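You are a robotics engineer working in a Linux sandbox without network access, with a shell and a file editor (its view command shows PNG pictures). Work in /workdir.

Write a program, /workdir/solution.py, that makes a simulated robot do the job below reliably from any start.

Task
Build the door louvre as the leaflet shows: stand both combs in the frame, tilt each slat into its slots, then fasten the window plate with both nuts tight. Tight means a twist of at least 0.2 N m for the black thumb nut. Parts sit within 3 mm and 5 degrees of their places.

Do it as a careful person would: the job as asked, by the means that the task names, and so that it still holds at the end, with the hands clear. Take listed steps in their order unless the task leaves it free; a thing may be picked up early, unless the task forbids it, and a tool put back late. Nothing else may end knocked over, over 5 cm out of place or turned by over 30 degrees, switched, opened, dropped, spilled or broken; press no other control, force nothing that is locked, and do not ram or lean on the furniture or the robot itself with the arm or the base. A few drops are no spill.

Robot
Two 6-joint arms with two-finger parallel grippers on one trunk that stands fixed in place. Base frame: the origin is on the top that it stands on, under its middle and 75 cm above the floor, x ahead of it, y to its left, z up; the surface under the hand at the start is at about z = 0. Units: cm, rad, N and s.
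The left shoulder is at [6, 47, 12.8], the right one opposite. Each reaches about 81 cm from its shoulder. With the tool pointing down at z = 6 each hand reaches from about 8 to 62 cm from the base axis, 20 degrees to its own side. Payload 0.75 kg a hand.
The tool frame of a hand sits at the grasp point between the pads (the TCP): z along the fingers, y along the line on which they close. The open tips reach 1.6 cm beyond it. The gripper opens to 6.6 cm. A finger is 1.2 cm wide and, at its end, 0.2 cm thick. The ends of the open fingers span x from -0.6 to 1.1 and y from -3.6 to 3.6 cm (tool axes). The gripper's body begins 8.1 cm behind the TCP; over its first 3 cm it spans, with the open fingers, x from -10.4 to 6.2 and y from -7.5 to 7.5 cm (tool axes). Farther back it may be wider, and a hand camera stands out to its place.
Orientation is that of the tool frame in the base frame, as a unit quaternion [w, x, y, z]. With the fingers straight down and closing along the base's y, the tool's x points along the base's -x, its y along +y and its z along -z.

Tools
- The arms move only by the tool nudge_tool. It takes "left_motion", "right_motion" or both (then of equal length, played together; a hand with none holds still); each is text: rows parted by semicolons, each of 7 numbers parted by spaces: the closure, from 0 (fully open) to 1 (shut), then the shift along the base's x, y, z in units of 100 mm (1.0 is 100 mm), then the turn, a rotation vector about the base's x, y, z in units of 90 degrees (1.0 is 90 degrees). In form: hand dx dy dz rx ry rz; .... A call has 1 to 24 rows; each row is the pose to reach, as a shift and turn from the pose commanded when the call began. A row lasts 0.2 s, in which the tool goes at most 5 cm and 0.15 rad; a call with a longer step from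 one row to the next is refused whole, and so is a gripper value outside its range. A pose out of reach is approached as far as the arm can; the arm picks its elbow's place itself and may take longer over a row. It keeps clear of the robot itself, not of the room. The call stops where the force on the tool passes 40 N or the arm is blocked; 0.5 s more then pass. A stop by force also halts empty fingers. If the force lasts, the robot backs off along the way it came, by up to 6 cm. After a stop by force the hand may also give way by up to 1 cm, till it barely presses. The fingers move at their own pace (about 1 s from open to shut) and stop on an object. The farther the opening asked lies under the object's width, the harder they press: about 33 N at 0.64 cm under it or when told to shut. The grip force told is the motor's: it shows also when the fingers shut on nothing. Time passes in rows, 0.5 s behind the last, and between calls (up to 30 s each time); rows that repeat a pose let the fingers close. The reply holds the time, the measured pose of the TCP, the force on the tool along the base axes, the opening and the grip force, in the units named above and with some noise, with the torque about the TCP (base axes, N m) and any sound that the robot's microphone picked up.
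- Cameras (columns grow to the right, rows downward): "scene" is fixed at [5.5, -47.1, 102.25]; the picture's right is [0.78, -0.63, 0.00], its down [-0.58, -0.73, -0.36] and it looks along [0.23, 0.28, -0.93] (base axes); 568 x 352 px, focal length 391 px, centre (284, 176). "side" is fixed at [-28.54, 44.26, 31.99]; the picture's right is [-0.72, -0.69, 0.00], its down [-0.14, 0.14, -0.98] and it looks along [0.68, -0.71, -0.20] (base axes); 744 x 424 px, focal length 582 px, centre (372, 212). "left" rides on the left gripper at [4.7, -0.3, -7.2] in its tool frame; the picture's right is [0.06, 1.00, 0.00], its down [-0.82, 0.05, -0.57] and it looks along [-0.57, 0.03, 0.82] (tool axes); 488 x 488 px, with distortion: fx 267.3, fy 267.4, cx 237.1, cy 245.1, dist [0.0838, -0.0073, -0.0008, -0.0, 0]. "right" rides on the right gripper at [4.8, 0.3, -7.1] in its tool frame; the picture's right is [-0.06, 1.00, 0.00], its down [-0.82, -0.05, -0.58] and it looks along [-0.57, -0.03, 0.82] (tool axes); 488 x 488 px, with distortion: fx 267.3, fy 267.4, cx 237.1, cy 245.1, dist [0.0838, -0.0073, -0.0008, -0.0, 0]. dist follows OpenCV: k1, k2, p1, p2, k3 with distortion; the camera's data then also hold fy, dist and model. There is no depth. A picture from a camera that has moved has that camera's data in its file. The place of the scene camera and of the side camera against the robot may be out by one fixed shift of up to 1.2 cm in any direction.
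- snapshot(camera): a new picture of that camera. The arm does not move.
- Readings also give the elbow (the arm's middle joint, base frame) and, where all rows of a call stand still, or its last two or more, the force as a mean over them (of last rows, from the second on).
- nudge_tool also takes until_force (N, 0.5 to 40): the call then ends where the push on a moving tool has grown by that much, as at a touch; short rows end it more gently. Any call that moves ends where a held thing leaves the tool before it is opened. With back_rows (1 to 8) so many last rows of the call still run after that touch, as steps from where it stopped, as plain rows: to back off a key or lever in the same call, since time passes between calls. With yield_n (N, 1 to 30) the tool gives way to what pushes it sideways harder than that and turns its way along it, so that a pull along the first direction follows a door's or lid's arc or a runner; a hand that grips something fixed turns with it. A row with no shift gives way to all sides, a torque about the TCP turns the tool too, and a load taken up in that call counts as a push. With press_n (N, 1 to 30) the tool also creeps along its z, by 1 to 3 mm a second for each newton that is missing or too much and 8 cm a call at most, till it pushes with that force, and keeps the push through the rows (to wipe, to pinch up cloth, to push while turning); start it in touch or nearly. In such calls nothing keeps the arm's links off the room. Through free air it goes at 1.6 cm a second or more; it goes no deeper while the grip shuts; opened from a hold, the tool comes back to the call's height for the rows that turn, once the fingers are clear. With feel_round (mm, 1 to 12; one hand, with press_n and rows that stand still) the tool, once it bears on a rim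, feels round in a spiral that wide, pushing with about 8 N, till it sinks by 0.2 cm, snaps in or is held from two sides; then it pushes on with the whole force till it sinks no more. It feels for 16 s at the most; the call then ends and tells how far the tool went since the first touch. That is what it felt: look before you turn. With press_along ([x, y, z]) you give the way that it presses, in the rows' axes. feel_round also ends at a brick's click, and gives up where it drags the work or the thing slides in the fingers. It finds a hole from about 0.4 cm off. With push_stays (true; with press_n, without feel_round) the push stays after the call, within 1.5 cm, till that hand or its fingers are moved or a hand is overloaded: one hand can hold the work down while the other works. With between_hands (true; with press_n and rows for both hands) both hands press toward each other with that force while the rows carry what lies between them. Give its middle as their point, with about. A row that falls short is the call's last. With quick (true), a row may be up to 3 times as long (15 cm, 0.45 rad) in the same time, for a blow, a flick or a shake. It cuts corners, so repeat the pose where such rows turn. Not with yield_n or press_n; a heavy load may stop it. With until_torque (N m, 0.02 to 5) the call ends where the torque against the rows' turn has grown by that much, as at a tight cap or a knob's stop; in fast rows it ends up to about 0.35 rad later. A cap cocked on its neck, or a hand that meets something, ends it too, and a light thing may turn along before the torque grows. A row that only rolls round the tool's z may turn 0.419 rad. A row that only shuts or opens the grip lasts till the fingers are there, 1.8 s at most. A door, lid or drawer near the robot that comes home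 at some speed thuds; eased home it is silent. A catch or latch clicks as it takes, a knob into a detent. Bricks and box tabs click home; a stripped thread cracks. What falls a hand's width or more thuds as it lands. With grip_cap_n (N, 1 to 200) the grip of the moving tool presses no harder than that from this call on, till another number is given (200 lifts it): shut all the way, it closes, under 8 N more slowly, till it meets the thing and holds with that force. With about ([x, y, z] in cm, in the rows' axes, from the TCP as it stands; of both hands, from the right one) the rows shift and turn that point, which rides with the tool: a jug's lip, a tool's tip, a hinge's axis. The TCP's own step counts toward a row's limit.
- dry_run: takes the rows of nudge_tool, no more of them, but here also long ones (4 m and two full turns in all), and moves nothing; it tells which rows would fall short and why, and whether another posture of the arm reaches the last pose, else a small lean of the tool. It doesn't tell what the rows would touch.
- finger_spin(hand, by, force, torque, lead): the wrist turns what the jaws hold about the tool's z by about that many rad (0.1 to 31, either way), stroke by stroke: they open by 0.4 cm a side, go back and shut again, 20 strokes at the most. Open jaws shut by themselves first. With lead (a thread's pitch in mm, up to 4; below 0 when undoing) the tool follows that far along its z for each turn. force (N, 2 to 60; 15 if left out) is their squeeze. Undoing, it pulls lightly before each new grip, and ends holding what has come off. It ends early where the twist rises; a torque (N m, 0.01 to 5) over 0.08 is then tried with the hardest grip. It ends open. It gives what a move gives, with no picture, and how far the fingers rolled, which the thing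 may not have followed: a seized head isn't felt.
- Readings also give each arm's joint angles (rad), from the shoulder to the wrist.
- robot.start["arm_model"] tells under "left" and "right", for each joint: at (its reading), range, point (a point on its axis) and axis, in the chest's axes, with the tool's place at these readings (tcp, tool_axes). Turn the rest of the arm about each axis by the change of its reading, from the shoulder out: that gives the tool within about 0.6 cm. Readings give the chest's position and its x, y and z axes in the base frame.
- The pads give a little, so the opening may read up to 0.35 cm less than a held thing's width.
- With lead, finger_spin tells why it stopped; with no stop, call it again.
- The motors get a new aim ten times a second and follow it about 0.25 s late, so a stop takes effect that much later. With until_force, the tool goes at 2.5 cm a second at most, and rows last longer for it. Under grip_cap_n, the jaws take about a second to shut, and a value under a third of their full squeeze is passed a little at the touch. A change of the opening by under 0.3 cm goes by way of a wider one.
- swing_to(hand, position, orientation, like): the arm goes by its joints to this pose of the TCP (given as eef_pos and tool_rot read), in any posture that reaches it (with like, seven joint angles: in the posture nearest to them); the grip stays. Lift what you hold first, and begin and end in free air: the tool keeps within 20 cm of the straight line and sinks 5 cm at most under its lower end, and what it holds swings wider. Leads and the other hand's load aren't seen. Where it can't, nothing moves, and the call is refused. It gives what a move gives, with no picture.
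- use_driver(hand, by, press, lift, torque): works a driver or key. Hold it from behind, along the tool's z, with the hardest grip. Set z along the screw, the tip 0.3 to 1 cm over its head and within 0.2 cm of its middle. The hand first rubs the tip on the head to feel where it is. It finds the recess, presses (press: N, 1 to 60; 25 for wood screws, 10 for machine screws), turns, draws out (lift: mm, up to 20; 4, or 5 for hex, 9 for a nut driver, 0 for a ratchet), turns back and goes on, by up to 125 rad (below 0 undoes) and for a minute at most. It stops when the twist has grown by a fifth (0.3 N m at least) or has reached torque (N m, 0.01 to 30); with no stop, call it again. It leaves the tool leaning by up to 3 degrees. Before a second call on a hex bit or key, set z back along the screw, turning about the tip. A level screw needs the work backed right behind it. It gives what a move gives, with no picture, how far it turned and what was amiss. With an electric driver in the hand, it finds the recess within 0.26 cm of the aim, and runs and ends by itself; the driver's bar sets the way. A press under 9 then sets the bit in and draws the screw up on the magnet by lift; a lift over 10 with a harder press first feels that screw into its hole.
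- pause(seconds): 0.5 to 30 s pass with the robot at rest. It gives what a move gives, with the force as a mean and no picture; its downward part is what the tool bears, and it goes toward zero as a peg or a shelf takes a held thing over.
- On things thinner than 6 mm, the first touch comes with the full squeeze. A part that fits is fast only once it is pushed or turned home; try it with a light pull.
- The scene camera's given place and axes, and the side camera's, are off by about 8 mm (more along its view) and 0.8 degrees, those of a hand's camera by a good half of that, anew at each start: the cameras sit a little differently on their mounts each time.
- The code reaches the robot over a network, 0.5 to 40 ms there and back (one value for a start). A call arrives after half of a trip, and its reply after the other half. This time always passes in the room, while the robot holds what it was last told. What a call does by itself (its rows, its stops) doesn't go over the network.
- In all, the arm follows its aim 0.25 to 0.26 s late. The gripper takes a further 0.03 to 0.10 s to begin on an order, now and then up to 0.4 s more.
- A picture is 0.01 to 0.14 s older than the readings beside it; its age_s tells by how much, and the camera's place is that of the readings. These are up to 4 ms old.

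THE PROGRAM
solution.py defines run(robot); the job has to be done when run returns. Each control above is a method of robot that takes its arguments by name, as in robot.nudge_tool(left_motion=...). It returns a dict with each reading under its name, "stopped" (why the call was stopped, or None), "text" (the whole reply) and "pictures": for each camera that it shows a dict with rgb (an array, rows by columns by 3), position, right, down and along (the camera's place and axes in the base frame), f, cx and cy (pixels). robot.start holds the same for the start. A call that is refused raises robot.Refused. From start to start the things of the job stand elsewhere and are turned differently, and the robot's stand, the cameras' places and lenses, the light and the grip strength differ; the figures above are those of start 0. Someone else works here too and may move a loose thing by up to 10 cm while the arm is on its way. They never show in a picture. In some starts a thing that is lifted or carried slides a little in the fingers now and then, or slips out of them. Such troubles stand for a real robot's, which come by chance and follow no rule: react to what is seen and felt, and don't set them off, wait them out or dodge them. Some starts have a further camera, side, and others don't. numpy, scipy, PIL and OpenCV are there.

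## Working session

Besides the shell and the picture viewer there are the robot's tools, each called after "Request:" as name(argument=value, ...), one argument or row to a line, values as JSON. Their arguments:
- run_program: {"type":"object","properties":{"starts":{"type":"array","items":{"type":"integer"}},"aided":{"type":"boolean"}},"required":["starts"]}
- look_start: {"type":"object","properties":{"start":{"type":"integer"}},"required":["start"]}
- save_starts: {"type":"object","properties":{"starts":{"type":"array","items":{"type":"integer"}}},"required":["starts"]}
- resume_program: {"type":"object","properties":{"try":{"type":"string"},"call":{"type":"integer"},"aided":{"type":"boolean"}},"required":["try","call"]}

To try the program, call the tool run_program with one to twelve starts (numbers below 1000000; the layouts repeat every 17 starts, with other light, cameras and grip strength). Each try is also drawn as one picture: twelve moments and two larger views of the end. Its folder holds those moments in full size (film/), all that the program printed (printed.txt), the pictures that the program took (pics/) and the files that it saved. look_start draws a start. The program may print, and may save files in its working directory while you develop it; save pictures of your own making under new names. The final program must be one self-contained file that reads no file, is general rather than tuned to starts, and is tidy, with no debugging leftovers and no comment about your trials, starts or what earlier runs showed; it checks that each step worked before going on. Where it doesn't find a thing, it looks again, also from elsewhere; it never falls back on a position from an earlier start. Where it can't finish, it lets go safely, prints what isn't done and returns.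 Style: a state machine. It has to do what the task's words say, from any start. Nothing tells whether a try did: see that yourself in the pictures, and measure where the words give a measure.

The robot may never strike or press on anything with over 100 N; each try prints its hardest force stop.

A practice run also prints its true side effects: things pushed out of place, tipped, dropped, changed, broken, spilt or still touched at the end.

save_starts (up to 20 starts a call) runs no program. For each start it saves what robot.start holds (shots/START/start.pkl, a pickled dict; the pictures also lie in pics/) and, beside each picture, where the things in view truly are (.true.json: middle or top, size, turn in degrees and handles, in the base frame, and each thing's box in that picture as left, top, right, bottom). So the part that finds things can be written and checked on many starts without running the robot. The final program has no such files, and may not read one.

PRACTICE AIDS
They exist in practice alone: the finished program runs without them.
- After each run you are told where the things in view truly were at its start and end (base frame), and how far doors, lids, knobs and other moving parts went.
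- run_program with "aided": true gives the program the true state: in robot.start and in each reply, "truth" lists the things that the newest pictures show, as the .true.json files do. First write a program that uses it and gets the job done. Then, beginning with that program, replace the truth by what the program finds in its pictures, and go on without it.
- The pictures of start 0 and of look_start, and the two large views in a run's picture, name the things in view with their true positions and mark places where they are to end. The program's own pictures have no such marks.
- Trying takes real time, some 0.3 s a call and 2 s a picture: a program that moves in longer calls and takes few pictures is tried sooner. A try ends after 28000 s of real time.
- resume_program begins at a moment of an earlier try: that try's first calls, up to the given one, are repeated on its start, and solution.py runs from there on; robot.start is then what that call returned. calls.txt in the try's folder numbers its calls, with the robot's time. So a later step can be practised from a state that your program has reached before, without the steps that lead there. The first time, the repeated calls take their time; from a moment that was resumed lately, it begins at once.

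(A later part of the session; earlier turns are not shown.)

```bash
cd /workdir; cat src/45_search.py; cat dev/dbg.py; cat dev/build.py; cat dev/ed.py; cat dev/s1.py
```

```text
class Finder:
    """Finds a loose part in a hand camera's picture, wherever and however it has come to lie."""

    CELL, LEVELS = 0.2, (0.0, BOARD_TOP, 2.7, BOARD_TOP + WALL_TOP + 0.1)
    NUT_TILTS = [rz(yaw) @ rx(tilt) for tilt in (25, 55, 90, 135) for yaw in range(0, 360, 45)]

    def __init__(self, bench, view, part):
        self.bench, self.view, self.part, self.nut = bench, view, part, part.shape is NUT
        self.logs = np.log(view.soft + 20 * view.light)
        self.terrain = bench.terrain(part, spare=0)
        self.coloured = view.is_blue if part.shape.blue else ~(view.is_green | view.is_blue)
        self.unexplained = 1 - view.blocked
        if self.nut:
            self.coloured = self.coloured & view.is_black
        else:
            for pixel in view.project(view.outline(bench.bodies(view, bench.known(part)))[:, :3]):
                cv2.circle(self.unexplained, np.round(pixel).astype(int).tolist(), 3, 0, -1)

    def dark_spots(self, pixels, shown):
        dark = (self.view.at(self.coloured, pixels) & shown).astype(np.float32)
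        inner, outer = (cv2.GaussianBlur(dark, (0, 0), size / self.CELL) for size in (0.7, 1.8))
        yield shift(), (inner - outer) / 2

    def outlines(self, pixels, shown):
        """Correlates the edges' directions, as doubled angles, with those of the part's upper face."""
        plan = cv2.remap(self.logs, pixels.astype(np.float32), None, cv2.INTER_LINEAR)
        plan = plan - 0.7 * plan.mean(2, keepdims=True)
        slope = (cv2.Sobel(plan, cv2.CV_32F, 1, 0) + 1j * cv2.Sobel(plan, cv2.CV_32F, 0, 1)) ** 2
        field = shown * -slope.sum(2) / (np.abs(slope).sum(2) + 0.1)
        real, imaginary = (cv2.GaussianBlur(half.astype(np.float32), (0, 0), 1.0) for half in (field.real, field.imag))
        face = self.part.shape.table[self.part.shape.table[:, 8] > 0.5]
        for yaw in range(0, 180, 4):
            place, along = (np.exp(1j * yaw * DEG) * (face[:, i] + 1j * face[:, i + 1]) for i in (0, 3))
            kernel = np.zeros((141, 141), complex)
            cells = np.round(np.array([place.imag, place.real]) / self.CELL).astype(int) + 70
            kernel[tuple(cells)] = along ** 2 * (1 + 2 * np.abs(face[:, 4])) / len(face)
            yield rz(yaw), cv2.filter2D(real, -1, kernel.real) + cv2.filter2D(imaginary, -1, kernel.imag)

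    def guesses(self, count):
        """The likeliest places on the levels that a part can lie on, as (level, pose)."""
        view, board, found, best = self.view, self.bench.board.pose, [], []
        span, leaflet = int(1.4 * self.part.shape.table[:, 0].max() / self.CELL), Terrain([(LEAFLET, board)], 0)
        for level in self.LEVELS:
            middle = level + 0.2 + 0.8 * self.nut
            grid = np.meshgrid(np.arange(-30, 22, self.CELL), np.arange(-52, 52, self.CELL), middle)
            ground = carry(board, np.stack(grid, -1)[:, :, 0])
            points, heights = carry(inv(view.camera), ground), self.terrain.under(ground)
            pixels = view.project(points)
            borne = cv2.dilate((np.abs(heights - level) < 0.5).astype(np.uint8), np.ones((span, span))) > 0
            borne &= (heights < level + 1.6) & (np.linalg.norm(points, axis=2) < 40)
            borne &= (grid[0][:, :, 0] < BOARD_HALF[0] + 6 * self.nut) & (leaflet.under(ground) == 0)
            shown = view.shows(points) & (view.at(self.unexplained, pixels) > 0)
            for attitude, score in (self.dark_spots if self.nut else self.outlines)(pixels, shown):
                score = (score * borne).astype(np.float32)
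                peaks = (score >= cv2.dilate(score, np.ones((11, 11), np.uint8))) & (score > 0.1)
                found += [(value, level, shift(*point - board[:3, 3]) @ board @ attitude)
                          for value, point in zip(score[peaks], ground[peaks])]
        for _, level, pose in sorted(found, key=lambda guess: -guess[0]):
            if len(best) < count and all(difference(pose, other, 4) > 1.1 for _, other in best):
                best.append((level, pose))
        return best

    def trials(self, level, pose):
        """The poses to fit from, each with its covariance and a bonus for lying as things mostly do."""
        if not self.nut:
            for flip in HALF_TURNS if self.part.shape is COMB else HALF_TURNS[:1]:
                yield pose @ flip, spread((0.4, 0.4, 0.03), (0.3, 0.3, 3)), 0.04
                yield pose @ flip, spread((0.5, 0.5, 0.9), (14, 8, 4)), 0.0
            return
        eye = self.view.camera[:3, 3]
        for attitude in [shift(), rx(180)] + self.NUT_TILTS:
            height = level - carry(attitude, NUT.table[:, :3])[:, 2].min()
            place = shift(*eye + (pose[:3, 3] - eye) * (height - eye[2]) / (pose[2, 3] - eye[2])) @ attitude
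            if abs(attitude[2, 2]) > 0.99:
                yield place, spread((0.3, 0.3, 0.04), (0.5, 0.5, 0.01)), 0.04 + 0.02 * attitude[2, 2]
            else:
                yield place, spread(0.27, (12, 12, 0.01)), 0.0

    def stands_out(self, pose):
        """How well a part at this pose has its own colour, and another one round it, from 0 to 1."""
        view, shape = self.view, self.part.shape
        pose = inv(view.camera) @ pose
        pixels = view.project(carry(pose, shape.table[:, :3]))
        low, high = np.clip([pixels.min(0) - 6, pixels.max(0) + 7], 0, view.size).astype(int)
        window = slice(low[1], high[1]), slice(low[0], high[0])
        grid = np.stack(np.meshgrid(np.arange(low[0], high[0]), np.arange(low[1], high[1])), -1)
        rays = view.rays(grid)
        mask = view.hidden(rays * 200, [(shape, pose)]).reshape(grid.shape[:2]).astype(np.uint8)
        near = rays * (pose[:3, 2] @ pose[:3, 3] / (rays @ pose[:3, 2]))[:, None] if not self.nut else rays * pose[2, 3]
        seen = ~view.hidden(near * 0.97, self.bench.bodies(view, self.bench.known(self.part))).reshape(mask.shape)
        seen &= view.blocked[window] == 0
        inside = (cv2.erode(mask, np.ones((3, 3))) > 0) & seen
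        band = (cv2.dilate(mask, np.ones((9, 9))) > cv2.dilate(mask, np.ones((5, 5)))) & seen
        if not inside.any() or not band.any():
            return 0.0
        logs, weight = self.logs[window], inside.astype(np.float32)[..., None]
        own = cv2.GaussianBlur(logs * weight, (0, 0), 3) / (cv2.GaussianBlur(weight, (0, 0), 3)[..., None] + 1e-6)
        change = np.linalg.norm(logs - own - 0.6 * (logs - own).mean(2, keepdims=True), axis=2)
        return (self.coloured[window] & (change < 0.22))[inside].mean() * (change > 0.09)[band].mean()

    def attempt(self, pose, cov, bonus):
        """Fits the part from this pose; gives the share of its edges that agree, and the trial to go on with."""
        fit = self.bench.measure(self.view, self.part, cov, pose, 20)
        least = (0.18 if self.nut else 0.22) * len(self.part.shape.table)
        return fit.matched.sum() / max(fit.visible.sum(), least) + bonus, fit.pose, cov, bonus

    def candidates(self):
        """The best fits near each guess, as (merit, pose), the likeliest first."""
        alike, found = [other for other in self.bench.known(self.part) if other.shape is self.part.shape], []
        for level, guess in self.guesses(6):
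            fits = [self.attempt(*trial) for trial in self.trials(level, guess)]
            for count in (6, 3, 2):
                fits = sorted((fit for fit in fits if fit[0] > 0.4), key=lambda fit: -fit[0])[:count]
                fits = [max(fit, self.attempt(*fit[1:]), key=lambda fit: fit[0]) for fit in fits]
            found += [(share + 0.5 * (self.stands_out(pose) - 1), pose) for share, pose, *_ in fits
                      if all(distance(pose, other.pose) > 1.5 + 0.7 * self.nut for other in alike)]
        return sorted(found, key=lambda fit: -fit[0])

    def find(self):
        """The poses at which such a part shows, one on each line of sight."""
        eye, poses = self.view.camera[:3, 3], []
        for merit, pose in self.candidates():
            sight = unit(pose[:3, 3] - eye)
            if merit > 0.73 and all(np.linalg.norm(np.cross(sight, other[:3, 3] - eye)) > 1.2 for other in poses):
                poses.append(pose)
        return poses
import pickle,time,io,base64,traceback,zlib
np.set_printoptions(linewidth=200,suppress=True,precision=2)
D=np.array([1,1,1,57.3,57.3,57.3])
class Spy:
    def __init__(s,robot,n=0): s.r=robot; s.n=n; s.start=robot.start; s.Refused=robot.Refused; s.truth=robot.start.get('truth'); s.clock=0; s.t0=time.time(); s.last=robot.start
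    def __getattr__(s,name):
        def call(**kw):
            s.n+=1
            try: r=getattr(s.r,name)(**kw)
            except s.Refused as e: print('  REFUSED',s.n,name,str(e)[:300]); raise
            if r.get('truth'): s.truth=r['truth']
            s.clock=r.get('clock',s.clock); s.last=r
            extra=[l for l in r.get('text','').split('\n') if l and not l.startswith(('clock','left_','right_','chest','left j','right j','stops so')) ]
            if name!='snapshot' and (extra or r.get('stopped')) and 'torque grew' not in str(r.get('stopped')): print('  SAYS',s.n,name,' | '.join(extra)[:600],'| stopped=',str(r.get('stopped'))[:80])
            return r
        return call
def draw(v,bodies,screens=(),sc=2,text=None):
    im=cv2.resize(np.clip(v.rgb[:,:,::-1],0,255).astype(np.uint8),None,fx=sc,fy=sc,interpolation=cv2.INTER_CUBIC)
    rows=v.outline(bodies,screens) if bodies else []
    if len(rows):
        px,n,_=v.linearise(rows,np.eye(4)); off=v.edge_offsets(px,n,2)
        for p,o,r in zip(px,off,rows):
            c=(0,255,0) if abs(o)<.5+r[6] else (0,0,255)
            cv2.circle(im,tuple(np.round(((p+.5)*sc-.5)*8).astype(int)),7,c,-1,cv2.LINE_AA,3)
    if v.rgb.shape[0]==v.rgb.shape[1]: im=np.ascontiguousarray(im[::-1,::-1])
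    if text: cv2.putText(im,text,(5,40),0,.7,(0,255,255),2)
    return im
SHAPES=dict(COMB=COMB,SLAT=SLAT,PLATE=PLATE,NUT=NUT,FRAME=FRAME,BOARD=BOARD)
CLASSES={c.__name__:c for c in list(globals().values()) if isinstance(c,type) and c.__module__==__name__}
def freeze(obj,robot):
    class P(pickle.Pickler):
        def persistent_id(s,o):
            if o is robot: return 'robot'
            if isinstance(o,type) and CLASSES.get(o.__name__) is o: return 'c:'+o.__name__
            if isinstance(o,Shape): return [k for k,v in SHAPES.items() if v is o][0]
    f=io.BytesIO(); P(f,2).dump(obj); return f.getvalue()
def thaw(data,robot):
    class U(pickle.Unpickler):
        def persistent_load(s,k): return robot if k=='robot' else CLASSES[k[2:]] if k[:2]=='c:' else SHAPES[k]
    return U(io.BytesIO(data)).load()
G={}
def wrap(cls,name):
    def deco(f):
        old=getattr(cls,name); setattr(cls,name,lambda s,*a,**k:f(old,s,*a,**k))
    return deco
@wrap(Arm,'read')
def _(old,s,r): old(s,r); s.force=np.array(r[s.side+'_force']); s.squeeze=r[s.side+'_grasp_force']
@wrap(View,'fit')
def _(old,s,bodies,pivot,*a,**k):
    f=old(s,bodies,pivot,*a,**k); f.six=untwist(inv(pivot)@f.pose); s.kit=f; return f
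def st(tag,a,goal):
    r=G['r']; print('%4d %5.1f %-5s %s'%(r.n,r.clock,tag,a.side[0]),gap(goal@shift(*TIP),a.pose@shift(*TIP))*D,'F',a.force,'w',a.width)
@wrap(Body,'move')
def _(old,s,*paths):
    try: old(s,*paths)
    finally:
        for p in paths: st('move',p.arm,p.end)
@wrap(Body,'push')
def _(old,s,p,**k): r=old(s,p,**k); st('push',p.arm,p.end); return r
@wrap(Body,'grip')
def _(old,s,a,o): g=a.pose; old(s,a,o); st('grip',a,g)
@wrap(Bench,'look')
def _(old,s,a,view=None):
    v=old(s,a,view); f=v.kit; v.n=G['r'].n; print('%4d       look  %s %.2f %d'%(v.n,a.side[0],f.share,f.matched.sum()),f.six*D)
    open('v%03d%s.pkl'%(v.n,a.side[0]),'wb').write(freeze(dict(bench=s,camera=v.camera),G['r'])); return v
@wrap(Bench,'measure')
def _(old,s,v,part,cov,*a,**k):
    f=old(s,v,part,cov,*a,**k)
    if not G.get('quiet'):
        print('           meas    %.2f %d'%(f.share,f.matched.sum()),f.six*D)
        B=s.bodies(v,s.known(part))+[(part.shape,inv(v.camera)@f.pose)]
        cv2.imwrite('d%03d.jpg'%G['r'].n,draw(v,B,sc=1.5,text='%d %s'%(G['r'].n,G.get('state',''))))
    return f
def traced(name,old):
    def state(s,*a):
        r=G['r']; G['state']=name; print('== %s call %d t %.0f real %.0f steps left %d'%(name,r.n,r.clock,time.time()-r.t0,len(s.steps)))
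        open('s%03d.pkl'%r.n,'wb').write(freeze((s,name),r)) if not a else 0
        return old(s,*a)
    state.__name__=name; return state
import re as _re
for _n in STATES: setattr(Job,_n,traced(_n,getattr(Job,_n)))
def upgrade(b):
    """old pickles -> new bench"""
    if hasattr(b.frame,'fitted'):
        F=b.board.pose@FRAME_REST; old=b.frame.pose
        for p in b.parts:
            p.seat=None
            if p.fitted:
                seats={COMB:COMB_SEATS,SLAT:SLAT_SEATS,PLATE:[PLATE_SEAT],NUT:NUT_SEATS}[p.shape]
                p.seat=min(seats,key=lambda s:np.linalg.norm((old@s-p.pose)[:3,3])); p.pose=F@p.seat
            del p.fitted
        b.frame.seat=shift(); b.frame.pose=F
def begin(robot):
    if RESUME:
        r=G['r']=Spy(robot,RESUME[0]); job,name=thaw(zlib.decompress(base64.b64decode(RESUME[1])),r); upgrade(job.bench); return job,getattr(job,name)
    r=G['r']=Spy(robot); job=Job(r); return job,job.locate
@wrap(Finder,'candidates')
def _(old,s): s.merits=old(s); return s.merits
@wrap(Finder,'find')
def _(old,s):
    q=G.get('quiet'); G['quiet']=1; r=old(s); G['quiet']=q; K=shift(36.2,-24.5)@inv(s.bench.board.pose)
    print('           find   ',['%.2f %s %d'%(m,np.round(carry(K,P[:3,3]),1),np.degrees(np.arccos(min(1,P[2,2])))) for m,P in s.merits[:4]])
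    cv2.imwrite('d%03d.jpg'%G['r'].n,draw(s.view,[(s.part.shape,inv(s.view.camera)@P) for P in r[:1]],sc=1.5,text='%d find'%G['r'].n)); return r
@wrap(Bench,'follow_frame')
def _(old,s,v):
    a=s.frame.pose; old(s,v); print('           frame          ',gap(a,s.frame.pose)*D,'tot',gap(s.board.pose@FRAME_REST,s.frame.pose)*D); return v
@wrap(Body,'roll')
def _(old,s,a,*k,**o):
    g=a.pose@shift(z=1); r=old(s,a,*k,**o); R=G['r']
    print('%4d %5.1f roll '%(R.n,R.clock),(a.pose@shift(z=1))[:3,3]-g[:3,3],'q6 %.3f'%a.joints[5],'F',a.force,'T %.2f'%a.torque,R.last['right_ft_torque'],'w',a.width,a.squeeze,r); return r
@wrap(Job,'check')
def _(old,s):
    try: return old(s)
    finally:
        T=[t for t in G['r'].truth or [] if NAMES[s.part.shape].split()[-1] in t['name'] and ('comb' in t['name'])==(s.part.shape is COMB)]
        c=carry(shift(36.2,-24.5)@FRAME_REST,s.steps[0][1][:3,3]); t=min(T,key=lambda t:np.linalg.norm(t['centre']-c),default=None)
        if t: print('   TRUTH',t['name'],t['centre']-c,t['yaw'],t['tilt'],'  seen',None if s.part.pose is None else gap(s.seat,s.part.pose)*D)
Job.check.__name__='check'
def run(robot):
    job,state=begin(robot); job.run(state); print('END',G['r'].n,G['r'].clock,time.time()-G['r'].t0)
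import glob,sys,re,base64,zlib
s=''.join(open(f).read() for f in sorted(glob.glob('/workdir/src/*.py')))
args=sys.argv[1:]; res=None
for a in list(args):
    if ':' in a:
        t,n=a.split(':'); args.remove(a)
        res=(int(n),base64.b64encode(zlib.compress(open(glob.glob('/workdir/runs/%s*/s%03d.pkl'%(t,int(n)))[0],'rb').read())).decode())
if args:
    states=[m for m in re.findall(r'\n    def (\w+)\(self(?:, trouble)?\)',s[s.index('class Job'):]) if re.search(r'self\.%s\b(?!\()'%m,s) and m not in ('seat','blade','picks') or m in ('recover','locate')]
    s+='\n\nSTATES=%r\nRESUME=%r\n'%(states,res)
for f in args: s+='\n\n'+open('/workdir/dev/'+f).read()
open('/workdir/solution.py','w').write(s); compile(s,'s','exec'); print(len(s.splitlines()),'lines')
def sub(f,a,b,n=1):
    f='/workdir/'+f; s=open(f).read(); assert s.count(a)>=1,(f,a); assert n==0 or s.count(a)==n,(f,a,s.count(a)); open(f,'w').write(s.replace(a,b))
def between(f,a,b,new):
    f='/workdir/'+f; s=open(f).read(); i=s.index(a); j=s.index(b,i) if b else len(s); open(f,'w').write(s[:i]+new+s[j:])
H,SH,K,V,A,B,S,G,J=['src/'+n+'.py' for n in '00_head 10_shapes 12_kit 20_vision 30_arm 40_bench 45_search 50_grips 60_job'.split()]
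from lib import *
import json,io
SHAPES=dict(COMB=COMB,SLAT=SLAT,PLATE=PLATE,NUT=NUT,FRAME=FRAME,BOARD=BOARD)
def thaw(f):
    class U(pickle.Unpickler):
        def persistent_load(s,k): return None if k=='robot' else globals()[k[2:]] if k[:2]=='c:' else SHAPES[k]
    return U(open(f,'rb')).load()
def views(run):
    """(bench, view) for each saved look"""
    pics={s:[] for s in 'lr'}
    for f in sorted(glob.glob('/workdir/runs/%s/pics/*_left.json'%run)+glob.glob('/workdir/runs/%s/pics/*_right.json'%run)):
        pics['l' if 'left' in f[-10:] else 'r'].append((f,json.load(open(f))))
    for f in sorted(glob.glob('/workdir/runs/%s/v*.pkl'%run)):
        def get(f=f):
            d=thaw(f); b=d['bench']; arm=b.body.left if f[-5]=='l' else b.body.right
            want=(arm.told@arm.calibration.nominal_mount)
            g,j=min(pics[f[-5]],key=lambda p:np.linalg.norm(np.array(p[1]['position'])-want[:3,3])+10*np.linalg.norm(np.array(p[1]['along'])-want[:3,2])+10*np.linalg.norm(np.array(p[1]['right'])-want[:3,0]))
            j=dict(j,rgb=cv2.imread(g[:-4]+'png')[:,:,::-1]); v=View(j); v.camera=d['camera']
            for h in b.body.arms: block_fingers(v,inv(h.pose)@v.camera,h.width)
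            return b,v
        yield os.path.basename(f)[:-4],get
if __name__=='__main__':
  ims=[]
  for run,names in (('008_start3',('v001r','v005r','v008r','v011r','v013r','v007l')),):
    for name,get in views(run):
        if name not in names: continue
        b,v=get(); K=shift(36.2,-24.5)@inv(b.board.pose); B=[]
        for i in (2,3,5,7,14):
            p=b.parts[i]; old=p.pose; p.pose=None; t=time.time(); F=Finder(b,v,p); r=F.find()
            seen=old is not None and v.shows(carry(inv(v.camera)@old,p.shape.table[:,:3])).mean()
            print(name,i,'%.1fs'%(time.time()-t),'inview %.2f'%seen,['%.2f/%.2f %s %d'%(m,sh,np.round(carry(K,P[:3,3]),1),np.degrees(np.arccos(min(1,P[2,2])))) for m,P,sh in r[:3]], None if old is None else np.round(carry(K,old[:3,3]),1)); p.pose=old
            if r: B.append((p.shape,inv(v.camera)@r[0][1]))
        ims.append(draw(v,B,sc=1,text=name))
  mont(ims,'/workdir/v/a.png',3)
```

```bash
cd /workdir; cat src/60_job.py
```

```text
# ---------------------------------------------------------------------------------------------
# The job
# ---------------------------------------------------------------------------------------------

class Job:
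    """The state machine. Each state does one thing, checks it and returns the next state.

    locate > survey > choose > [search] > pick > ... > check > done > choose ... > finish
        comb, slat: [relay] > hand_over > gauge > stand or slot > slide_home
        plate:      lay
        nut:        [set_down > pick] > thread > check > run_down > check > tighten
    A state that fails raises Trouble, which leads to recover, and in the end to give_up.
    """

    PATIENCE = 10
    TIGHT, AMPLE = 0.225, 0.33

    def __init__(self, robot):
        self.robot, self.body = robot, Body(robot)
        self.left, self.right = self.body.arms
        self.bench = Bench(robot, self.body)
        self.steps = ([(COMB, seat) for seat in COMB_SEATS] + [(SLAT, seat) for seat in SLAT_SEATS]
                      + [(PLATE, PLATE_SEAT)] + [(NUT, seat) for seat in NUT_SEATS])
        self.part, self.lost_at, self.mistakes = None, None, []
        self.setbacks, self.rounds, self.down, self.twist = 0, 0, False, 0

    def run(self, state):
        while state and self.setbacks < self.PATIENCE + 3:
            try:
                state = state()
            except (Trouble, self.robot.Refused, ValueError, cv2.error) as trouble:
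                print("Setback in %s: %s" % (state.__name__, trouble))
                self.setbacks += 1
                remedy = getattr(trouble, "remedy", None) or self.recover
                state = remedy if self.setbacks < self.PATIENCE else self.give_up
        left = [NAMES[shape] for shape, _ in self.steps]
        print("Not done: " + ", ".join("%d x %s" % (left.count(name), name) for name in dict.fromkeys(left))
              if left else "The louvre is built and both nuts are tight.")

    # What the states share -----------------------------------------------------------------

    @property
    def seat(self):
        return self.bench.frame.pose @ self.steps[0][1]

    @property
    def blade(self):
        return BLADES[self.part.shape]

    @staticmethod
    def best(options, lack):
        """The cheapest of (cost, ...) options."""
        option = min(options, key=lambda option: option[0], default=None)
        if option is None:
            raise Trouble(lack)
        return option[1:]

    def swing(self, path, pose):
        return path.swing(pose, self.bench.terrain())

    def swing_both(self, left, right):
        self.body.move(self.swing(self.left.path(), left), self.swing(self.right.path(), right))

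    def aside(self, arm, y):
        """The path that takes an arm clear of work at this y."""
        y = max(20, y + 26) if arm is self.left else min(-30, y - 26)
        return self.swing(arm.path().fingers(arm.OPEN), shift(27, y, 18) @ DOWN)

    def go(self, arm, pose):
        """Takes one arm to the pose and the other out of its way."""
        path = arm.path() if arm.load else arm.path().fingers(arm.OPEN)
        self.body.move(self.swing(path, pose), self.aside(self.body.other(arm), pose[1, 3]))

    def close_on(self, arm, width):
        self.body.grip(arm, 0)
        if not self.holds(arm, width):
            raise Trouble("the fingers did not close on the part")

    def squeeze(self, arm, width, pose):
        """Takes the part with the tool at about this pose; the closing fingers draw it to their middle."""
        aside = (inv(pose) @ self.part.pose)[1, 3]
        self.close_on(arm, width)
        self.part.give_to(arm)
        self.part.grip[1, 3] = aside

    @staticmethod
    def holds(arm, width):
        return max(width - 0.45, 0.03) < arm.width < width + 0.2

    def sight(self, view, cov, share=0.7, points=20):
        """Measures how the part sits in the fingers."""
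        if not self.bench.update(view, self.part, cov, share, points):
            raise Trouble("the part does not show in the fingers")

    def flip_for(self, nominal):
        """The flip of the held part in which its grip is most like the nominal one."""
        return max(FLIPS[self.part.shape], key=lambda flip: np.trace((self.part.grip @ flip @ nominal)[:3, :3]))

    def lose(self, how):
        """Forgets where the part is, so that it will be searched for."""
        self.part.give_to(None)
        self.lost_at, self.part.pose = self.part.pose[:3, 3], None
        return Trouble(how)

    # States: finding things ----------------------------------------------------------------

    def locate(self):
        """Finds the kitting board; if need be with the hands out of the way, or from the side."""
        pictures = self.robot.start["pictures"]
        view = View(pictures["scene"])
        if self.setbacks:
            self.swing_both(shift(30, 50, 26) @ DOWN, shift(30, -72, 26) @ DOWN)
            view = self.bench.picture("side" if "side" in pictures and self.setbacks % 3 == 0 else "scene")
        board = find_board(view)
        if board is None:
            raise Trouble("the kitting board does not show")
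        self.bench.lay_out(board)
        return self.survey

    def survey(self):
        """Calibrates both arms on a round of looks at the board."""
        bench, arms = self.bench, self.body.arms
        mounted, looks = dict.fromkeys(arms, False), dict.fromkeys(arms, 0)
        for arm in arms:
            arm.calibration = Calibration(arm.linkage, arm.calibration.nominal_mount)
        for poses in (None, (shift(-6, 32, 12), shift(0, -2, 14) @ rx(-30)),
                      (shift(-9, 25, 14) @ rx(-45), shift(-2, -6, 14) @ rx(35)),
                      (shift(-6, 36, 14) @ rz(-40), shift(0, 0, 14) @ rz(-90))):
            if poses:
                self.swing_both(*(bench.board.pose @ pose @ DOWN for pose in poses))
            for arm in arms:
                view = bench.picture(arm.side)
                mounted[arm] = mounted[arm] or bench.learn_mount(arm, view)
                looks[arm] += bench.look(arm, view).calibrated
        if min(looks.values()) < 2:
            raise Trouble("the hand cameras do not show the kit where the fixed camera does")
        self.setbacks = 0
        return self.choose

    def choose(self):
        """Takes up the leaflet's next step, with the nearest part that suits it."""
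        if not self.steps:
            return self.finish
        loose = [part for part in self.bench.parts if part.shape is self.steps[0][0] and part.seat is None]
        self.part = min(loose, key=lambda part: np.inf if part.pose is None else distance(part.pose, self.seat))
        self.lost_at = carry(self.bench.board.pose, (-15, 8, 0))
        return self.search if self.part.pose is None else self.pick

    def viewpoints(self, spot):
        """The ways for a hand's camera to look down on a spot, as (cost, arm, pose)."""
        terrain, hand = self.bench.terrain(), hand_points(Arm.OPEN)
        for arm, yaw, lean in itertools.product(self.body.arms, (0, -35, 35), (15, 0, -15, -30, -45)):
            pose = shift(*spot[:2], 2) @ rz(yaw + 15 * ((self.setbacks + 1) % 3 - 1)) @ ry(lean) @ DOWN @ shift(z=-16)
            cloud = carry(pose, hand)
            if arm.margin(pose) > 0.05 and terrain.clearance(cloud) > 2 and not crowding(cloud):
                yield (arm is self.left) + abs(yaw) / 50 + abs(lean) / 40 - 4 * min(arm.margin(pose), 0.3), arm, pose

    def find(self, view):
        """Finds the part in the picture, where it was if it shows there, and notes the other nut if that shows too."""
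        part, bench = self.part, self.bench
        found = [pose for pose in Finder(bench, view, part).find()
                 if sum(distance(pose, mistake) < 1.5 for mistake in self.mistakes) < 2]
        near = [pose for pose in found if part.pose is not None and distance(pose, part.pose) < 2.5]
        if not near and part.pose is not None and bench.update(view, part, spread(0.25, 3), 0.77):
            near = [part.pose]
        if not near + found:
            return False
        part.pose, part.on_rest = (near + found)[0], False
        for other in bench.parts:
            if other.shape is part.shape is NUT and other.pose is None:
                other.pose = next((pose for pose in found if distance(pose, part.pose) > 2.2), None)
        return True

    def search(self):
        """Looks for the part where it was last, then farther and farther from there."""
        spots = carry(self.bench.board.pose, list(itertools.product((-19, -4, 11), range(-44, 45, 22), (0,))))
        for spot in [self.lost_at, *sorted(spots, key=lambda spot: np.linalg.norm(spot - self.lost_at))]:
            options = list(self.viewpoints(spot))
            if options:
                arm, pose = self.best(options, "")
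                self.go(arm, pose)
                if self.find(self.bench.look(arm)):
                    return self.pick
        self.mistakes, self.setbacks = [], self.setbacks + 1
        raise Trouble("the %s is nowhere to be seen" % NAMES[self.part.shape])

    # States: taking a part and putting it down ---------------------------------------------

    def picks(self):
        """The ways to take the part as it lies, as (cost, arm, pose)."""
        shape, terrain = self.part.shape, self.bench.terrain(self.part, spare=0.2)
        hand = hand_points(WIDTHS[shape] + 1.2)
        sag = 0.12 * (TIP[2] - hand[:, 2:]) * EZ
        for arm in self.body.arms:
            for cost, grip in pick_grips(shape, arm.side):
                pose = self.part.pose @ grip
                room = terrain.clearance(carry(pose, hand) - sag) - 0.3 * (shape is NUT) if pose[2, 2] < -0.5 else 0
                if room > 0:
                    depth = min(DEPTHS[shape], room + 0.1)
                    pose = pose @ shift(z=depth)
                    margin = arm.margin(pose, pose @ shift(z=-6), shift(z=2) @ pose @ shift(z=-4))
                    cost += 1.5 * max(crowding(carry(pose @ shift(z=-back), hand)) for back in (0, 6))
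                    if margin > 0:
                        yield cost - depth - 4 * min(margin, 0.2) - 0.05 * margin + 0.05 * pose[0, 0], arm, pose

    def pick(self):
        """Looks at the part from close by and, once it lies as expected, takes it."""
        part, bench = self.part, self.bench
        for _ in range(4):
            if part.shape is NUT and np.linalg.norm(gap(part.pose, self.seat)[:2]) < 0.6:
                return self.check
            options = list(self.picks())
            if not options:
                self.mistakes.append(part.pose)
                raise self.lose("no hand can take the part as it lies")
            arm, pose = self.best(options, "")
            self.go(arm, pose @ shift(z=-6))
            before, view = part.pose, bench.look(arm)
            resting = part.on_rest and bench.update(view, part, spread((0.3, 0.3, 0.03), (0.3, 0.3, 3)), 0.8)
            if not resting and not self.find(view):
                self.mistakes.append(before)
                raise self.lose("the part is not where it was")
            if part.shape is NUT:
                part.pose = part.pose @ turn(EZ * rotvec(inv(part.pose) @ before)[2])
            else:
                part.pose = max((part.pose @ flip for flip in (HALF_TURNS if part.shape is not COMB else [shift()])),
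                                key=lambda pose: np.trace((inv(before) @ pose)[:3, :3]))
            if difference(before, part.pose, 7) < 1:
                break
        pose, width = part.pose @ inv(before) @ pose, WIDTHS[part.shape]
        path = arm.path().fingers(width + 1.3).line(pose @ shift(z=-2.5))
        if part.shape is NUT:
            self.body.approach(path, pose, pose[:3, 2], 0.15)
        else:
            self.body.push(path.line(pose, 1.0))
        self.squeeze(arm, width, pose)
        self.body.move(arm.path().by(2 * EZ, 1.0).back(4, 2.0))
        return self.carry_on

    def carry_on(self):
        """Goes on according to which hand holds the part, and how."""
        part, arm = self.part, self.part.holder
        if part.shape is NUT:
            return self.thread if arm is self.right and part.grip[2, 2] < -0.75 else self.set_down
        if part.shape is PLATE:
            return self.lay
        if arm is self.left:
            return self.hand_over
        return self.show if self.holds(arm, self.blade.thickness) else self.relay

    def resting_places(self):
        """The ways to put the held part down on a free, level spot, as (cost, pose of the tool)."""
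        part, arm = self.part, self.part.holder
        terrain, points = self.bench.terrain(spare=0.3), carry(part.grip, part.shape.table[:, :3])
        hand, radius = hand_points(arm.width + 1), np.abs(part.shape.table[:, :2]).max() + 1.7
        ring = np.c_[np.vstack([disc(0, 0, radius * size) for size in (0.3, 0.65, 1)]), np.zeros(48)]
        for spot in carry(self.bench.board.pose, list(itertools.product(range(-20, 8, 3), range(-36, 45, 4), (0,)))):
            heights = terrain.under(spot + ring)
            reach = self.right.margin(shift(*spot[:2], 4) @ DOWN)
            if part.shape is NUT and (np.ptp(heights) > 0.1 or reach < 0.2):
                continue
            for yaw, lean in itertools.product(range(-180, 180, 45), range(-40, 51, 10) if part.shape is NUT else (0,)):
                pose = rz(yaw) @ ry(lean) @ DOWN
                pose = shift(*(spot - (pose @ part.grip)[:3, 3])) @ pose
                pose = shift(z=-terrain.clearance(carry(pose, points))) @ pose
                tilt = np.arccos(np.clip((pose @ part.grip)[2, 2], -1, 1)) * (part.shape is NUT)
                cloud = carry(pose, hand)
                lift = max(0, 0.1 - terrain.clearance(cloud))
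                if lift < 0.8 and not crowding(cloud):
                    cost = tilt + lift + 0.3 * np.ptp(heights) + 0.003 * difference(pose, arm.pose, 5)
                    yield cost, shift(z=lift) @ pose

    def put_down(self):
        arm = self.part.holder
        options = sorted(self.resting_places(), key=lambda option: option[0])
        pose = next((pose for _, pose in options if arm.margin(pose, shift(z=5) @ pose) > 0.1), None)
        if pose is None:
            raise Trouble("there is no place to put the part down")
        self.go(arm, shift(z=5) @ pose)
        self.body.push(arm.path().line(shift(z=1) @ pose).line(pose, 0.3))
        self.part.give_to(None)
        self.body.grip(arm, arm.width + 1.0)
        self.body.push(arm.path().back(4))

    def set_down(self):
        """Puts down a part that is held the wrong way, a nut upright and within the right hand's reach."""
        self.put_down()
        self.lost_at, self.part.pose = self.part.pose[:3, 3], None
        self.rounds += 1
        if self.rounds > 3:
            raise Trouble("the part keeps lying the wrong way")
        return self.search

    # States: combs and slats ---------------------------------------------------------------
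< truncated lines 297-334 >
....look(giver), self.bench.look(taker))
        pose = part.pose @ flip @ grip
        self.body.approach(taker.path().line(pose @ shift(z=-3), 2.0), pose, pose[:3, 2], 0.25)
        self.squeeze(taker, width, pose)
        self.body.grip(giver, giver.width + 1.7)
        self.body.move(giver.path().back(2.5, 1.25).fingers(giver.OPEN).back(3 if giver is self.left else 6, 2.0))

    def relay(self):
        """The left hand takes the blade by its edges."""
        flip = self.flip_for(DOWN if self.right.width > 1 else self.blade.pinched)
        self.pass_on(self.left, flip, self.blade.held, WIDTHS[self.part.shape], (self.right, self.blade.pinched))
        return self.hand_over

    def hand_over(self):
        """The right hand pinches the blade."""
        self.pass_on(self.right, self.flip_for(self.blade.held), self.blade.pinched, self.blade.thickness)
        return self.gauge

    def show(self):
        """Brings the pinched blade before the left camera again."""
        self.meet(self.left, self.flip_for(self.blade.pinched), self.blade.held, self.left.OPEN)
        return self.gauge

    def level_in_pinch(self):
        """Between the pads a blade can only lie in their middle plane."""
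        grip = self.part.grip
        normal = EY * np.sign(grip[1, 2])
        self.part.grip = axes(grip[:3, 0] * (1, 0, 1), grip[:3, 1] * (1, 0, 1), normal, grip[:3, 3] * (1, 0, 1))

    def pinch_error(self):
        """How far the fingertips are from their place on the blade, along the blade's axes."""
        nominal = self.blade.pinched
        return gap(nominal @ shift(*TIP), inv(self.part.grip @ self.flip_for(nominal)) @ shift(*TIP))

    def gauge(self):
        """The left camera measures how the blade sits in the pinch."""
        self.sight(self.bench.look(self.left), spread((0.5, 0.5, 0.2), (2, 2, 6)), 0.64)
        self.level_in_pinch()
        along, out, *_, turned = self.pinch_error()
        deepest, shallowest = self.blade.leeway
        if abs(along) > 0.8 or not deepest < out < shallowest or abs(turned) > 10 * DEG:
            raise Trouble("the part sits askew in the pinch", self.relay)
        return self.stand if self.part.shape is COMB else self.slot

    def tool_for(self, offset):
        """The right tool's pose with the blade at this offset from its seat."""
        if self.part.shape is COMB:
            return self.seat @ offset @ inv(self.part.grip)
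        pinched = inv(self.part.grip @ self.flip_for(self.blade.pinched))
        flip = max(HALF_TURNS[:2], key=lambda flip: self.right.margin(self.seat @ flip @ pinched))
        return self.seat @ offset @ flip @ pinched

    def back_out(self, how):
        self.body.push(self.right.path().line(self.tool_for(shift(y=self.blade.entry + 2)), 0.7))
        return Trouble(how)

    def take_aim(self):
        """The right camera sees the frame, and the pinched blade edge on."""
        view = self.bench.follow_frame(self.bench.look(self.right))
        self.bench.update(view, self.part, spread((0.02, 0.02, 0.06), (0.2, 0.4, 0.1)), 0.5, 15)
        return 0.12 * ((self.setbacks + 1) % 3 - 1)

    def stand(self):
        """Starts the comb in its grooves: the left end first and against its back, then the right end."""
        part, arm, body, bench, entry = self.part, self.right, self.body, self.bench, self.blade.entry
        corner = shift(-COMB_HALF[0], -COMB_HALF[1])

        def tool(along, out, aside, tilt):
            return self.tool_for(shift(along, out, aside) @ corner @ rz(tilt) @ inv(corner))

        def watch():
            seen = bench.update(bench.look(self.left), part, spread((0.2, 0.3, 0.1), (0.5, 0.5, 3)))
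            self.level_in_pinch()
            return seen

        lookout = shift(*self.seat[:2, 3] - (7.75, -21), 8.2) @ rz(-45) @ ry(-25) @ DOWN
        body.move(self.swing(arm.path(), tool(0, entry + 4, 0, 0)).line(tool(0.2, entry + 1.3, 0, 2.5)),
                  self.swing(self.left.path().by(6 * EY, 3.0), lookout))
        watch()
        aside = self.take_aim()
        body.approach(arm.path(), tool(0.2, entry + 0.3, aside, 2.5), -EZ, 0.12)
        body.push(arm.path().line(tool(0.2, entry - 0.8, aside, 2.5), 0.3)
                  .line(tool(-0.15, entry - 0.8, aside, 2.5), 0.12).wait()
                  .line(tool(-0.12, entry - 0.85, aside, 1.2), 0.1)
                  .line(tool(-0.1, entry - 0.9, aside, 0), 0.1)
                  .line(tool(0, entry - 1.3, 0, 0), 0.2))
        seen, off = watch(), untwist(inv(self.seat) @ part.pose)
        if not seen or off[1] > entry - 0.8 or abs(off[5]) > 1.5 * DEG:
            raise self.back_out("the comb caught on the frame")
        return self.slide_home

    def slot(self):
        """Starts the slat in its slots."""
        arm, body, entry, way = self.right, self.body, self.blade.entry, -self.seat[:3, 1]
        body.move(self.swing(arm.path(), self.tool_for(shift(y=entry + 4))).line(self.tool_for(shift(y=entry + 1.3))),
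                  self.aside(self.left, self.seat[1, 3] + 15))
        aside = self.take_aim()
        body.approach(arm.path(), self.tool_for(shift(0, entry + 0.3, aside)), way, 0.15)
        if body.push(arm.path().line(self.tool_for(shift(0, entry - 1.6, aside)), 0.4)) @ way < -0.5:
            raise self.back_out("the slat caught on the combs")
        return self.slide_home

    def slide_home(self):
        """Slides the blade down as far as the fingers have room, and lets go."""
        part, arm, body, way = self.part, self.right, self.body, -self.seat[:3, 1]
        room = 0.8 if self.steps[0][1] is SLAT_SEATS[0] else 0.25
        short = -0.15 if part.shape is COMB else room + max(0, -0.15 - self.pinch_error()[1])
        if body.push(arm.path().line(self.tool_for(shift(y=short)), 0.5), until_force=14) @ way < -0.5:
            raise self.back_out("the part did not slide home")
        part.give_to(None)
        body.grip(arm, self.blade.thickness + 0.55)
        body.push(arm.path().by(-3.5 * way, 1.0).by(-2 * way, 2.0))
        return self.check

    def repinch(self):
        """Pinches a blade that stands short of its seat."""
        arm, blade = self.right, self.blade
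        pose = max((self.part.pose @ flip @ blade.pinched for flip in HALF_TURNS[:2]), key=arm.margin)
        self.go(arm, pose @ shift(z=-5))
        self.body.approach(arm.path().fingers(blade.thickness + 0.7).wait(4), pose @ shift(z=-1.3), pose[:3, 2], 0.15)
        self.body.push(arm.path().line(pose, 0.4))
        self.squeeze(arm, blade.thickness, pose)
        self.level_in_pinch()
        return self.slide_home

    # States: the plate and the nuts --------------------------------------------------------

    def settle(self, seated, top, bottom):
        """Lowers the held part over the studs' tops, feeling round; gives how high above its seat it stays."""
        arm = self.right
        self.body.approach(arm.path(), shift(z=top + 0.3) @ seated, -EZ, 0.15)
        path = arm.path().line(shift(z=top - 0.15) @ seated, 0.25)
        for row in range(22):
            path.to(shift(*(0.04 + 0.012 * row) * rz(45 * row)[:2, 0], top - 0.15 - 0.005 * row) @ seated)
        self.body.push(path)
        self.body.push(arm.path().line(shift(z=bottom) @ seated, 0.25))
        return arm.miss(seated)[2]

    def release(self):
        self.part.give_to(None)
        self.body.grip(self.right, WIDTHS[self.part.shape] + 1.0)
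        self.body.push(self.right.path().by(3 * EZ, 1.0))

    def lay(self):
        """Lays the plate over the studs."""
        part, arm = self.part, self.right
        part.grip = part.grip @ self.flip_for(BAR_GRIP)
        for height, cov in ((6, spread((0.5, 0.1, 0.3), (2, 5, 1))), (2.6, spread((0.1, 0.1, 0.15), (1, 1.5, 0.5)))):
            self.go(arm, shift(z=height) @ self.seat @ inv(part.grip))
            self.sight(self.bench.follow_frame(self.bench.look(arm)), cov)
        if self.settle(self.seat @ inv(part.grip), 1.25, 0) > 0.42:
            self.body.push(arm.path().by(3 * EZ, 0.7))
            raise Trouble("the plate did not go over the studs")
        self.release()
        return self.check

    def thread(self):
        """Puts the nut on its stud, down to where the thread begins, and lets go."""
        part, arm = self.part, self.right
        axis = unit(part.grip[:3, 2] * (1, 0, 1))
        part.grip = axes(np.cross(EY, axis), EY, axis, part.grip[:3, 3] * (1, 0, 1))
        terrain, hand = self.bench.terrain(), hand_points(arm.width)

        def room(seat):
            pose = shift(z=1.5) @ seat @ inv(part.grip)
            return min(arm.margin(pose), 0.25) + min(terrain.clearance(carry(pose, hand)), 0)

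        seat = max((shift(*self.seat[:3, 3]) @ rz(yaw) for yaw in sorted(range(-150, 181, 30), key=abs)), key=room)
        self.go(arm, shift(z=3) @ seat @ inv(part.grip))
        view = self.bench.follow_frame(self.bench.look(arm))
        self.sight(view, spread((0.25, 0.1, 0.25), (1.5, 10, 0.01)), 0.48, 15)
        if part.grip[2, 2] > -0.7:
            raise Trouble("the nut sits askew in the fingers", self.set_down)
        seat[:3, 3] = self.seat[:3, 3]
        if self.settle(seat @ inv(part.grip), 1.1, THREADED - 0.45) > THREADED + 0.27:
            self.body.push(arm.path().by(2.5 * EZ, 0.7))
            raise Trouble("the nut did not go over the stud")
        self.release()
        self.rounds, self.down, self.twist = 0, False, 0
        return self.check

    def straddle(self, height, aside):
        """Brings the open fingers round the stud, their tips this high over the plate and this far off its axis."""
        arm, pose = self.right, shift(*self.seat[:3, 3] - (0, 0, NUT_FOOT - height)) @ DOWN @ shift(-aside, 0, -TIP[2])
        path = self.swing(arm.path().fingers(WIDTHS[NUT] + 1.2), pose @ shift(z=-3))
        self.body.approach(path, pose, -EZ, 0.15)

    def stroke(self, way):
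        """Turns the nut as far as the wrist goes; tells whether it resisted."""
        arm, body = self.right, self.body
        body.roll(arm, -2.8 * way)
        self.close_on(arm, WIDTHS[NUT])
        resisted = body.roll(arm, 2.8 * way, until_torque=0.12 if way > 0 else 0.8)
        body.grip(arm, WIDTHS[NUT] + 1.2)
        return resisted

    def run_down(self):
        """Turns the nut stroke by stroke until it resists; one that came tight too high up is eased first."""
        self.straddle(0.9, 0)
        if self.twist > self.TIGHT:
            self.stroke(-1)
        self.twist, self.down = 0, any(self.stroke(1) for _ in range(9))
        self.body.push(self.right.path().by(3.5 * EZ, 1.0))
        if not self.down:
            raise Trouble("the nut does not run down", self.check)
        return self.check

    def tighten(self):
        """Turns the nut in small steps and measures the twist, until that is ample or the fingers slip."""
        arm, body, twists = self.right, self.body, [0]
        self.straddle(0.4, 0.15)
        self.close_on(arm, WIDTHS[NUT])
        start, angle = arm.pose, arm.linkage.backward(arm.command)[5]
        for step in range(1, 16):
            body.roll(arm, angle + 0.05 * step)
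            twists.append(arm.torque)
            self.twist = max(self.twist, np.mean(twists[-2:]))
            if self.twist > self.AMPLE or np.linalg.norm(arm.miss(start)[:2]) > 0.55:
                break
        body.grip(arm, WIDTHS[NUT] + 1.2)
        body.push(arm.path().by(3.5 * EZ, 1.0))
        if self.twist < self.TIGHT:
            self.down = self.twist > 0.1
            raise Trouble("the nut took a twist of only %.2f N m" % self.twist, self.check)
        return self.check

    # States: checking, recovering and ending -----------------------------------------------

    def check(self):
        """Looks whether the part is in its seat, or on the way there; if need be from a second side."""
        part, arm, bench, shape = self.part, self.right, self.bench, self.part.shape
        for back, aside in ((5, 4 * (shape is SLAT)), (8, 9)):
            self.go(arm, shift(*self.seat[:2, 3] - (back, aside), 16) @ DOWN)
            view = bench.follow_frame(bench.look(arm))
            fits = [bench.measure(view, part, cov, self.seat @ offset) for offset, cov in near_seat(shape)]
            fit = max(fits, key=lambda fit: (fit.share + 0.05 * (fit is fits[0])) * (fit.matched.sum() >= 25))
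            if fit.good(0.65, 25):
                break
        else:
            part.pose = self.seat
            raise self.lose("the part is not in its seat")
        part.pose, off = fit.pose, untwist(inv(self.seat) @ fit.pose)
        if shape is NUT:
            if self.twist < self.TIGHT:
                return self.tighten if self.down else self.run_down
            home = off[2] < 0.2
        else:
            home = np.linalg.norm(off[:3]) < 0.25 and np.linalg.norm(off[3:]) < 3 * DEG
        if not home:
            remedy = {NUT: self.run_down, PLATE: self.pick}.get(shape, self.repinch)
            raise Trouble("the part is short of its seat", remedy)
        return self.done

    def done(self):
        self.part.pose = self.seat
        self.part.seat = self.steps.pop(0)[1]
        self.setbacks, self.rounds, self.down, self.twist, self.mistakes = 0, 0, False, 0, []
        return self.choose

    def free_hands(self):
        """Notes whether the part is still held, and draws back the hands that do not hold it."""
        part = self.part
        if part and part.holder and part.holder.width <= 0.03:
            part.give_to(None)
        for arm in self.body.arms:
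            if not arm.load and arm.width < arm.OPEN - 0.3:
                self.body.grip(arm, arm.width + 0.7 if arm.opening < 0.1 else arm.width)
                self.body.push(arm.path().back(5))

    def recover(self):
        """Takes stock after a setback and picks the state to go on with."""
        part, was_held = self.part, self.part and self.part.holder
        self.free_hands()
        if part is None:
            return self.locate
        if part.holder:
            widths = (WIDTHS[part.shape], self.blade.thickness) if part.shape in BLADES else (WIDTHS[part.shape],)
            sound = any(self.holds(part.holder, width) for width in widths) and self.setbacks % 5
            return self.carry_on if sound else self.set_down
        if part.pose is None:
            return self.search
        if distance(part.pose, self.seat) < 4:
            return self.check
        if was_held or self.setbacks > 1:
            self.lose("")
            return self.search
        part.on_rest = False
        return self.pick

    def give_up(self):
        """Puts down what is held."""
        self.free_hands()
        if self.part and self.part.holder:
            self.put_down()
        return self.finish

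    def finish(self):
        """Takes both hands clear of the work."""
        self.body.move(self.aside(self.left, 0), self.aside(self.right, -24))


def run(robot):
    job = Job(robot)
    job.run(job.locate)
```

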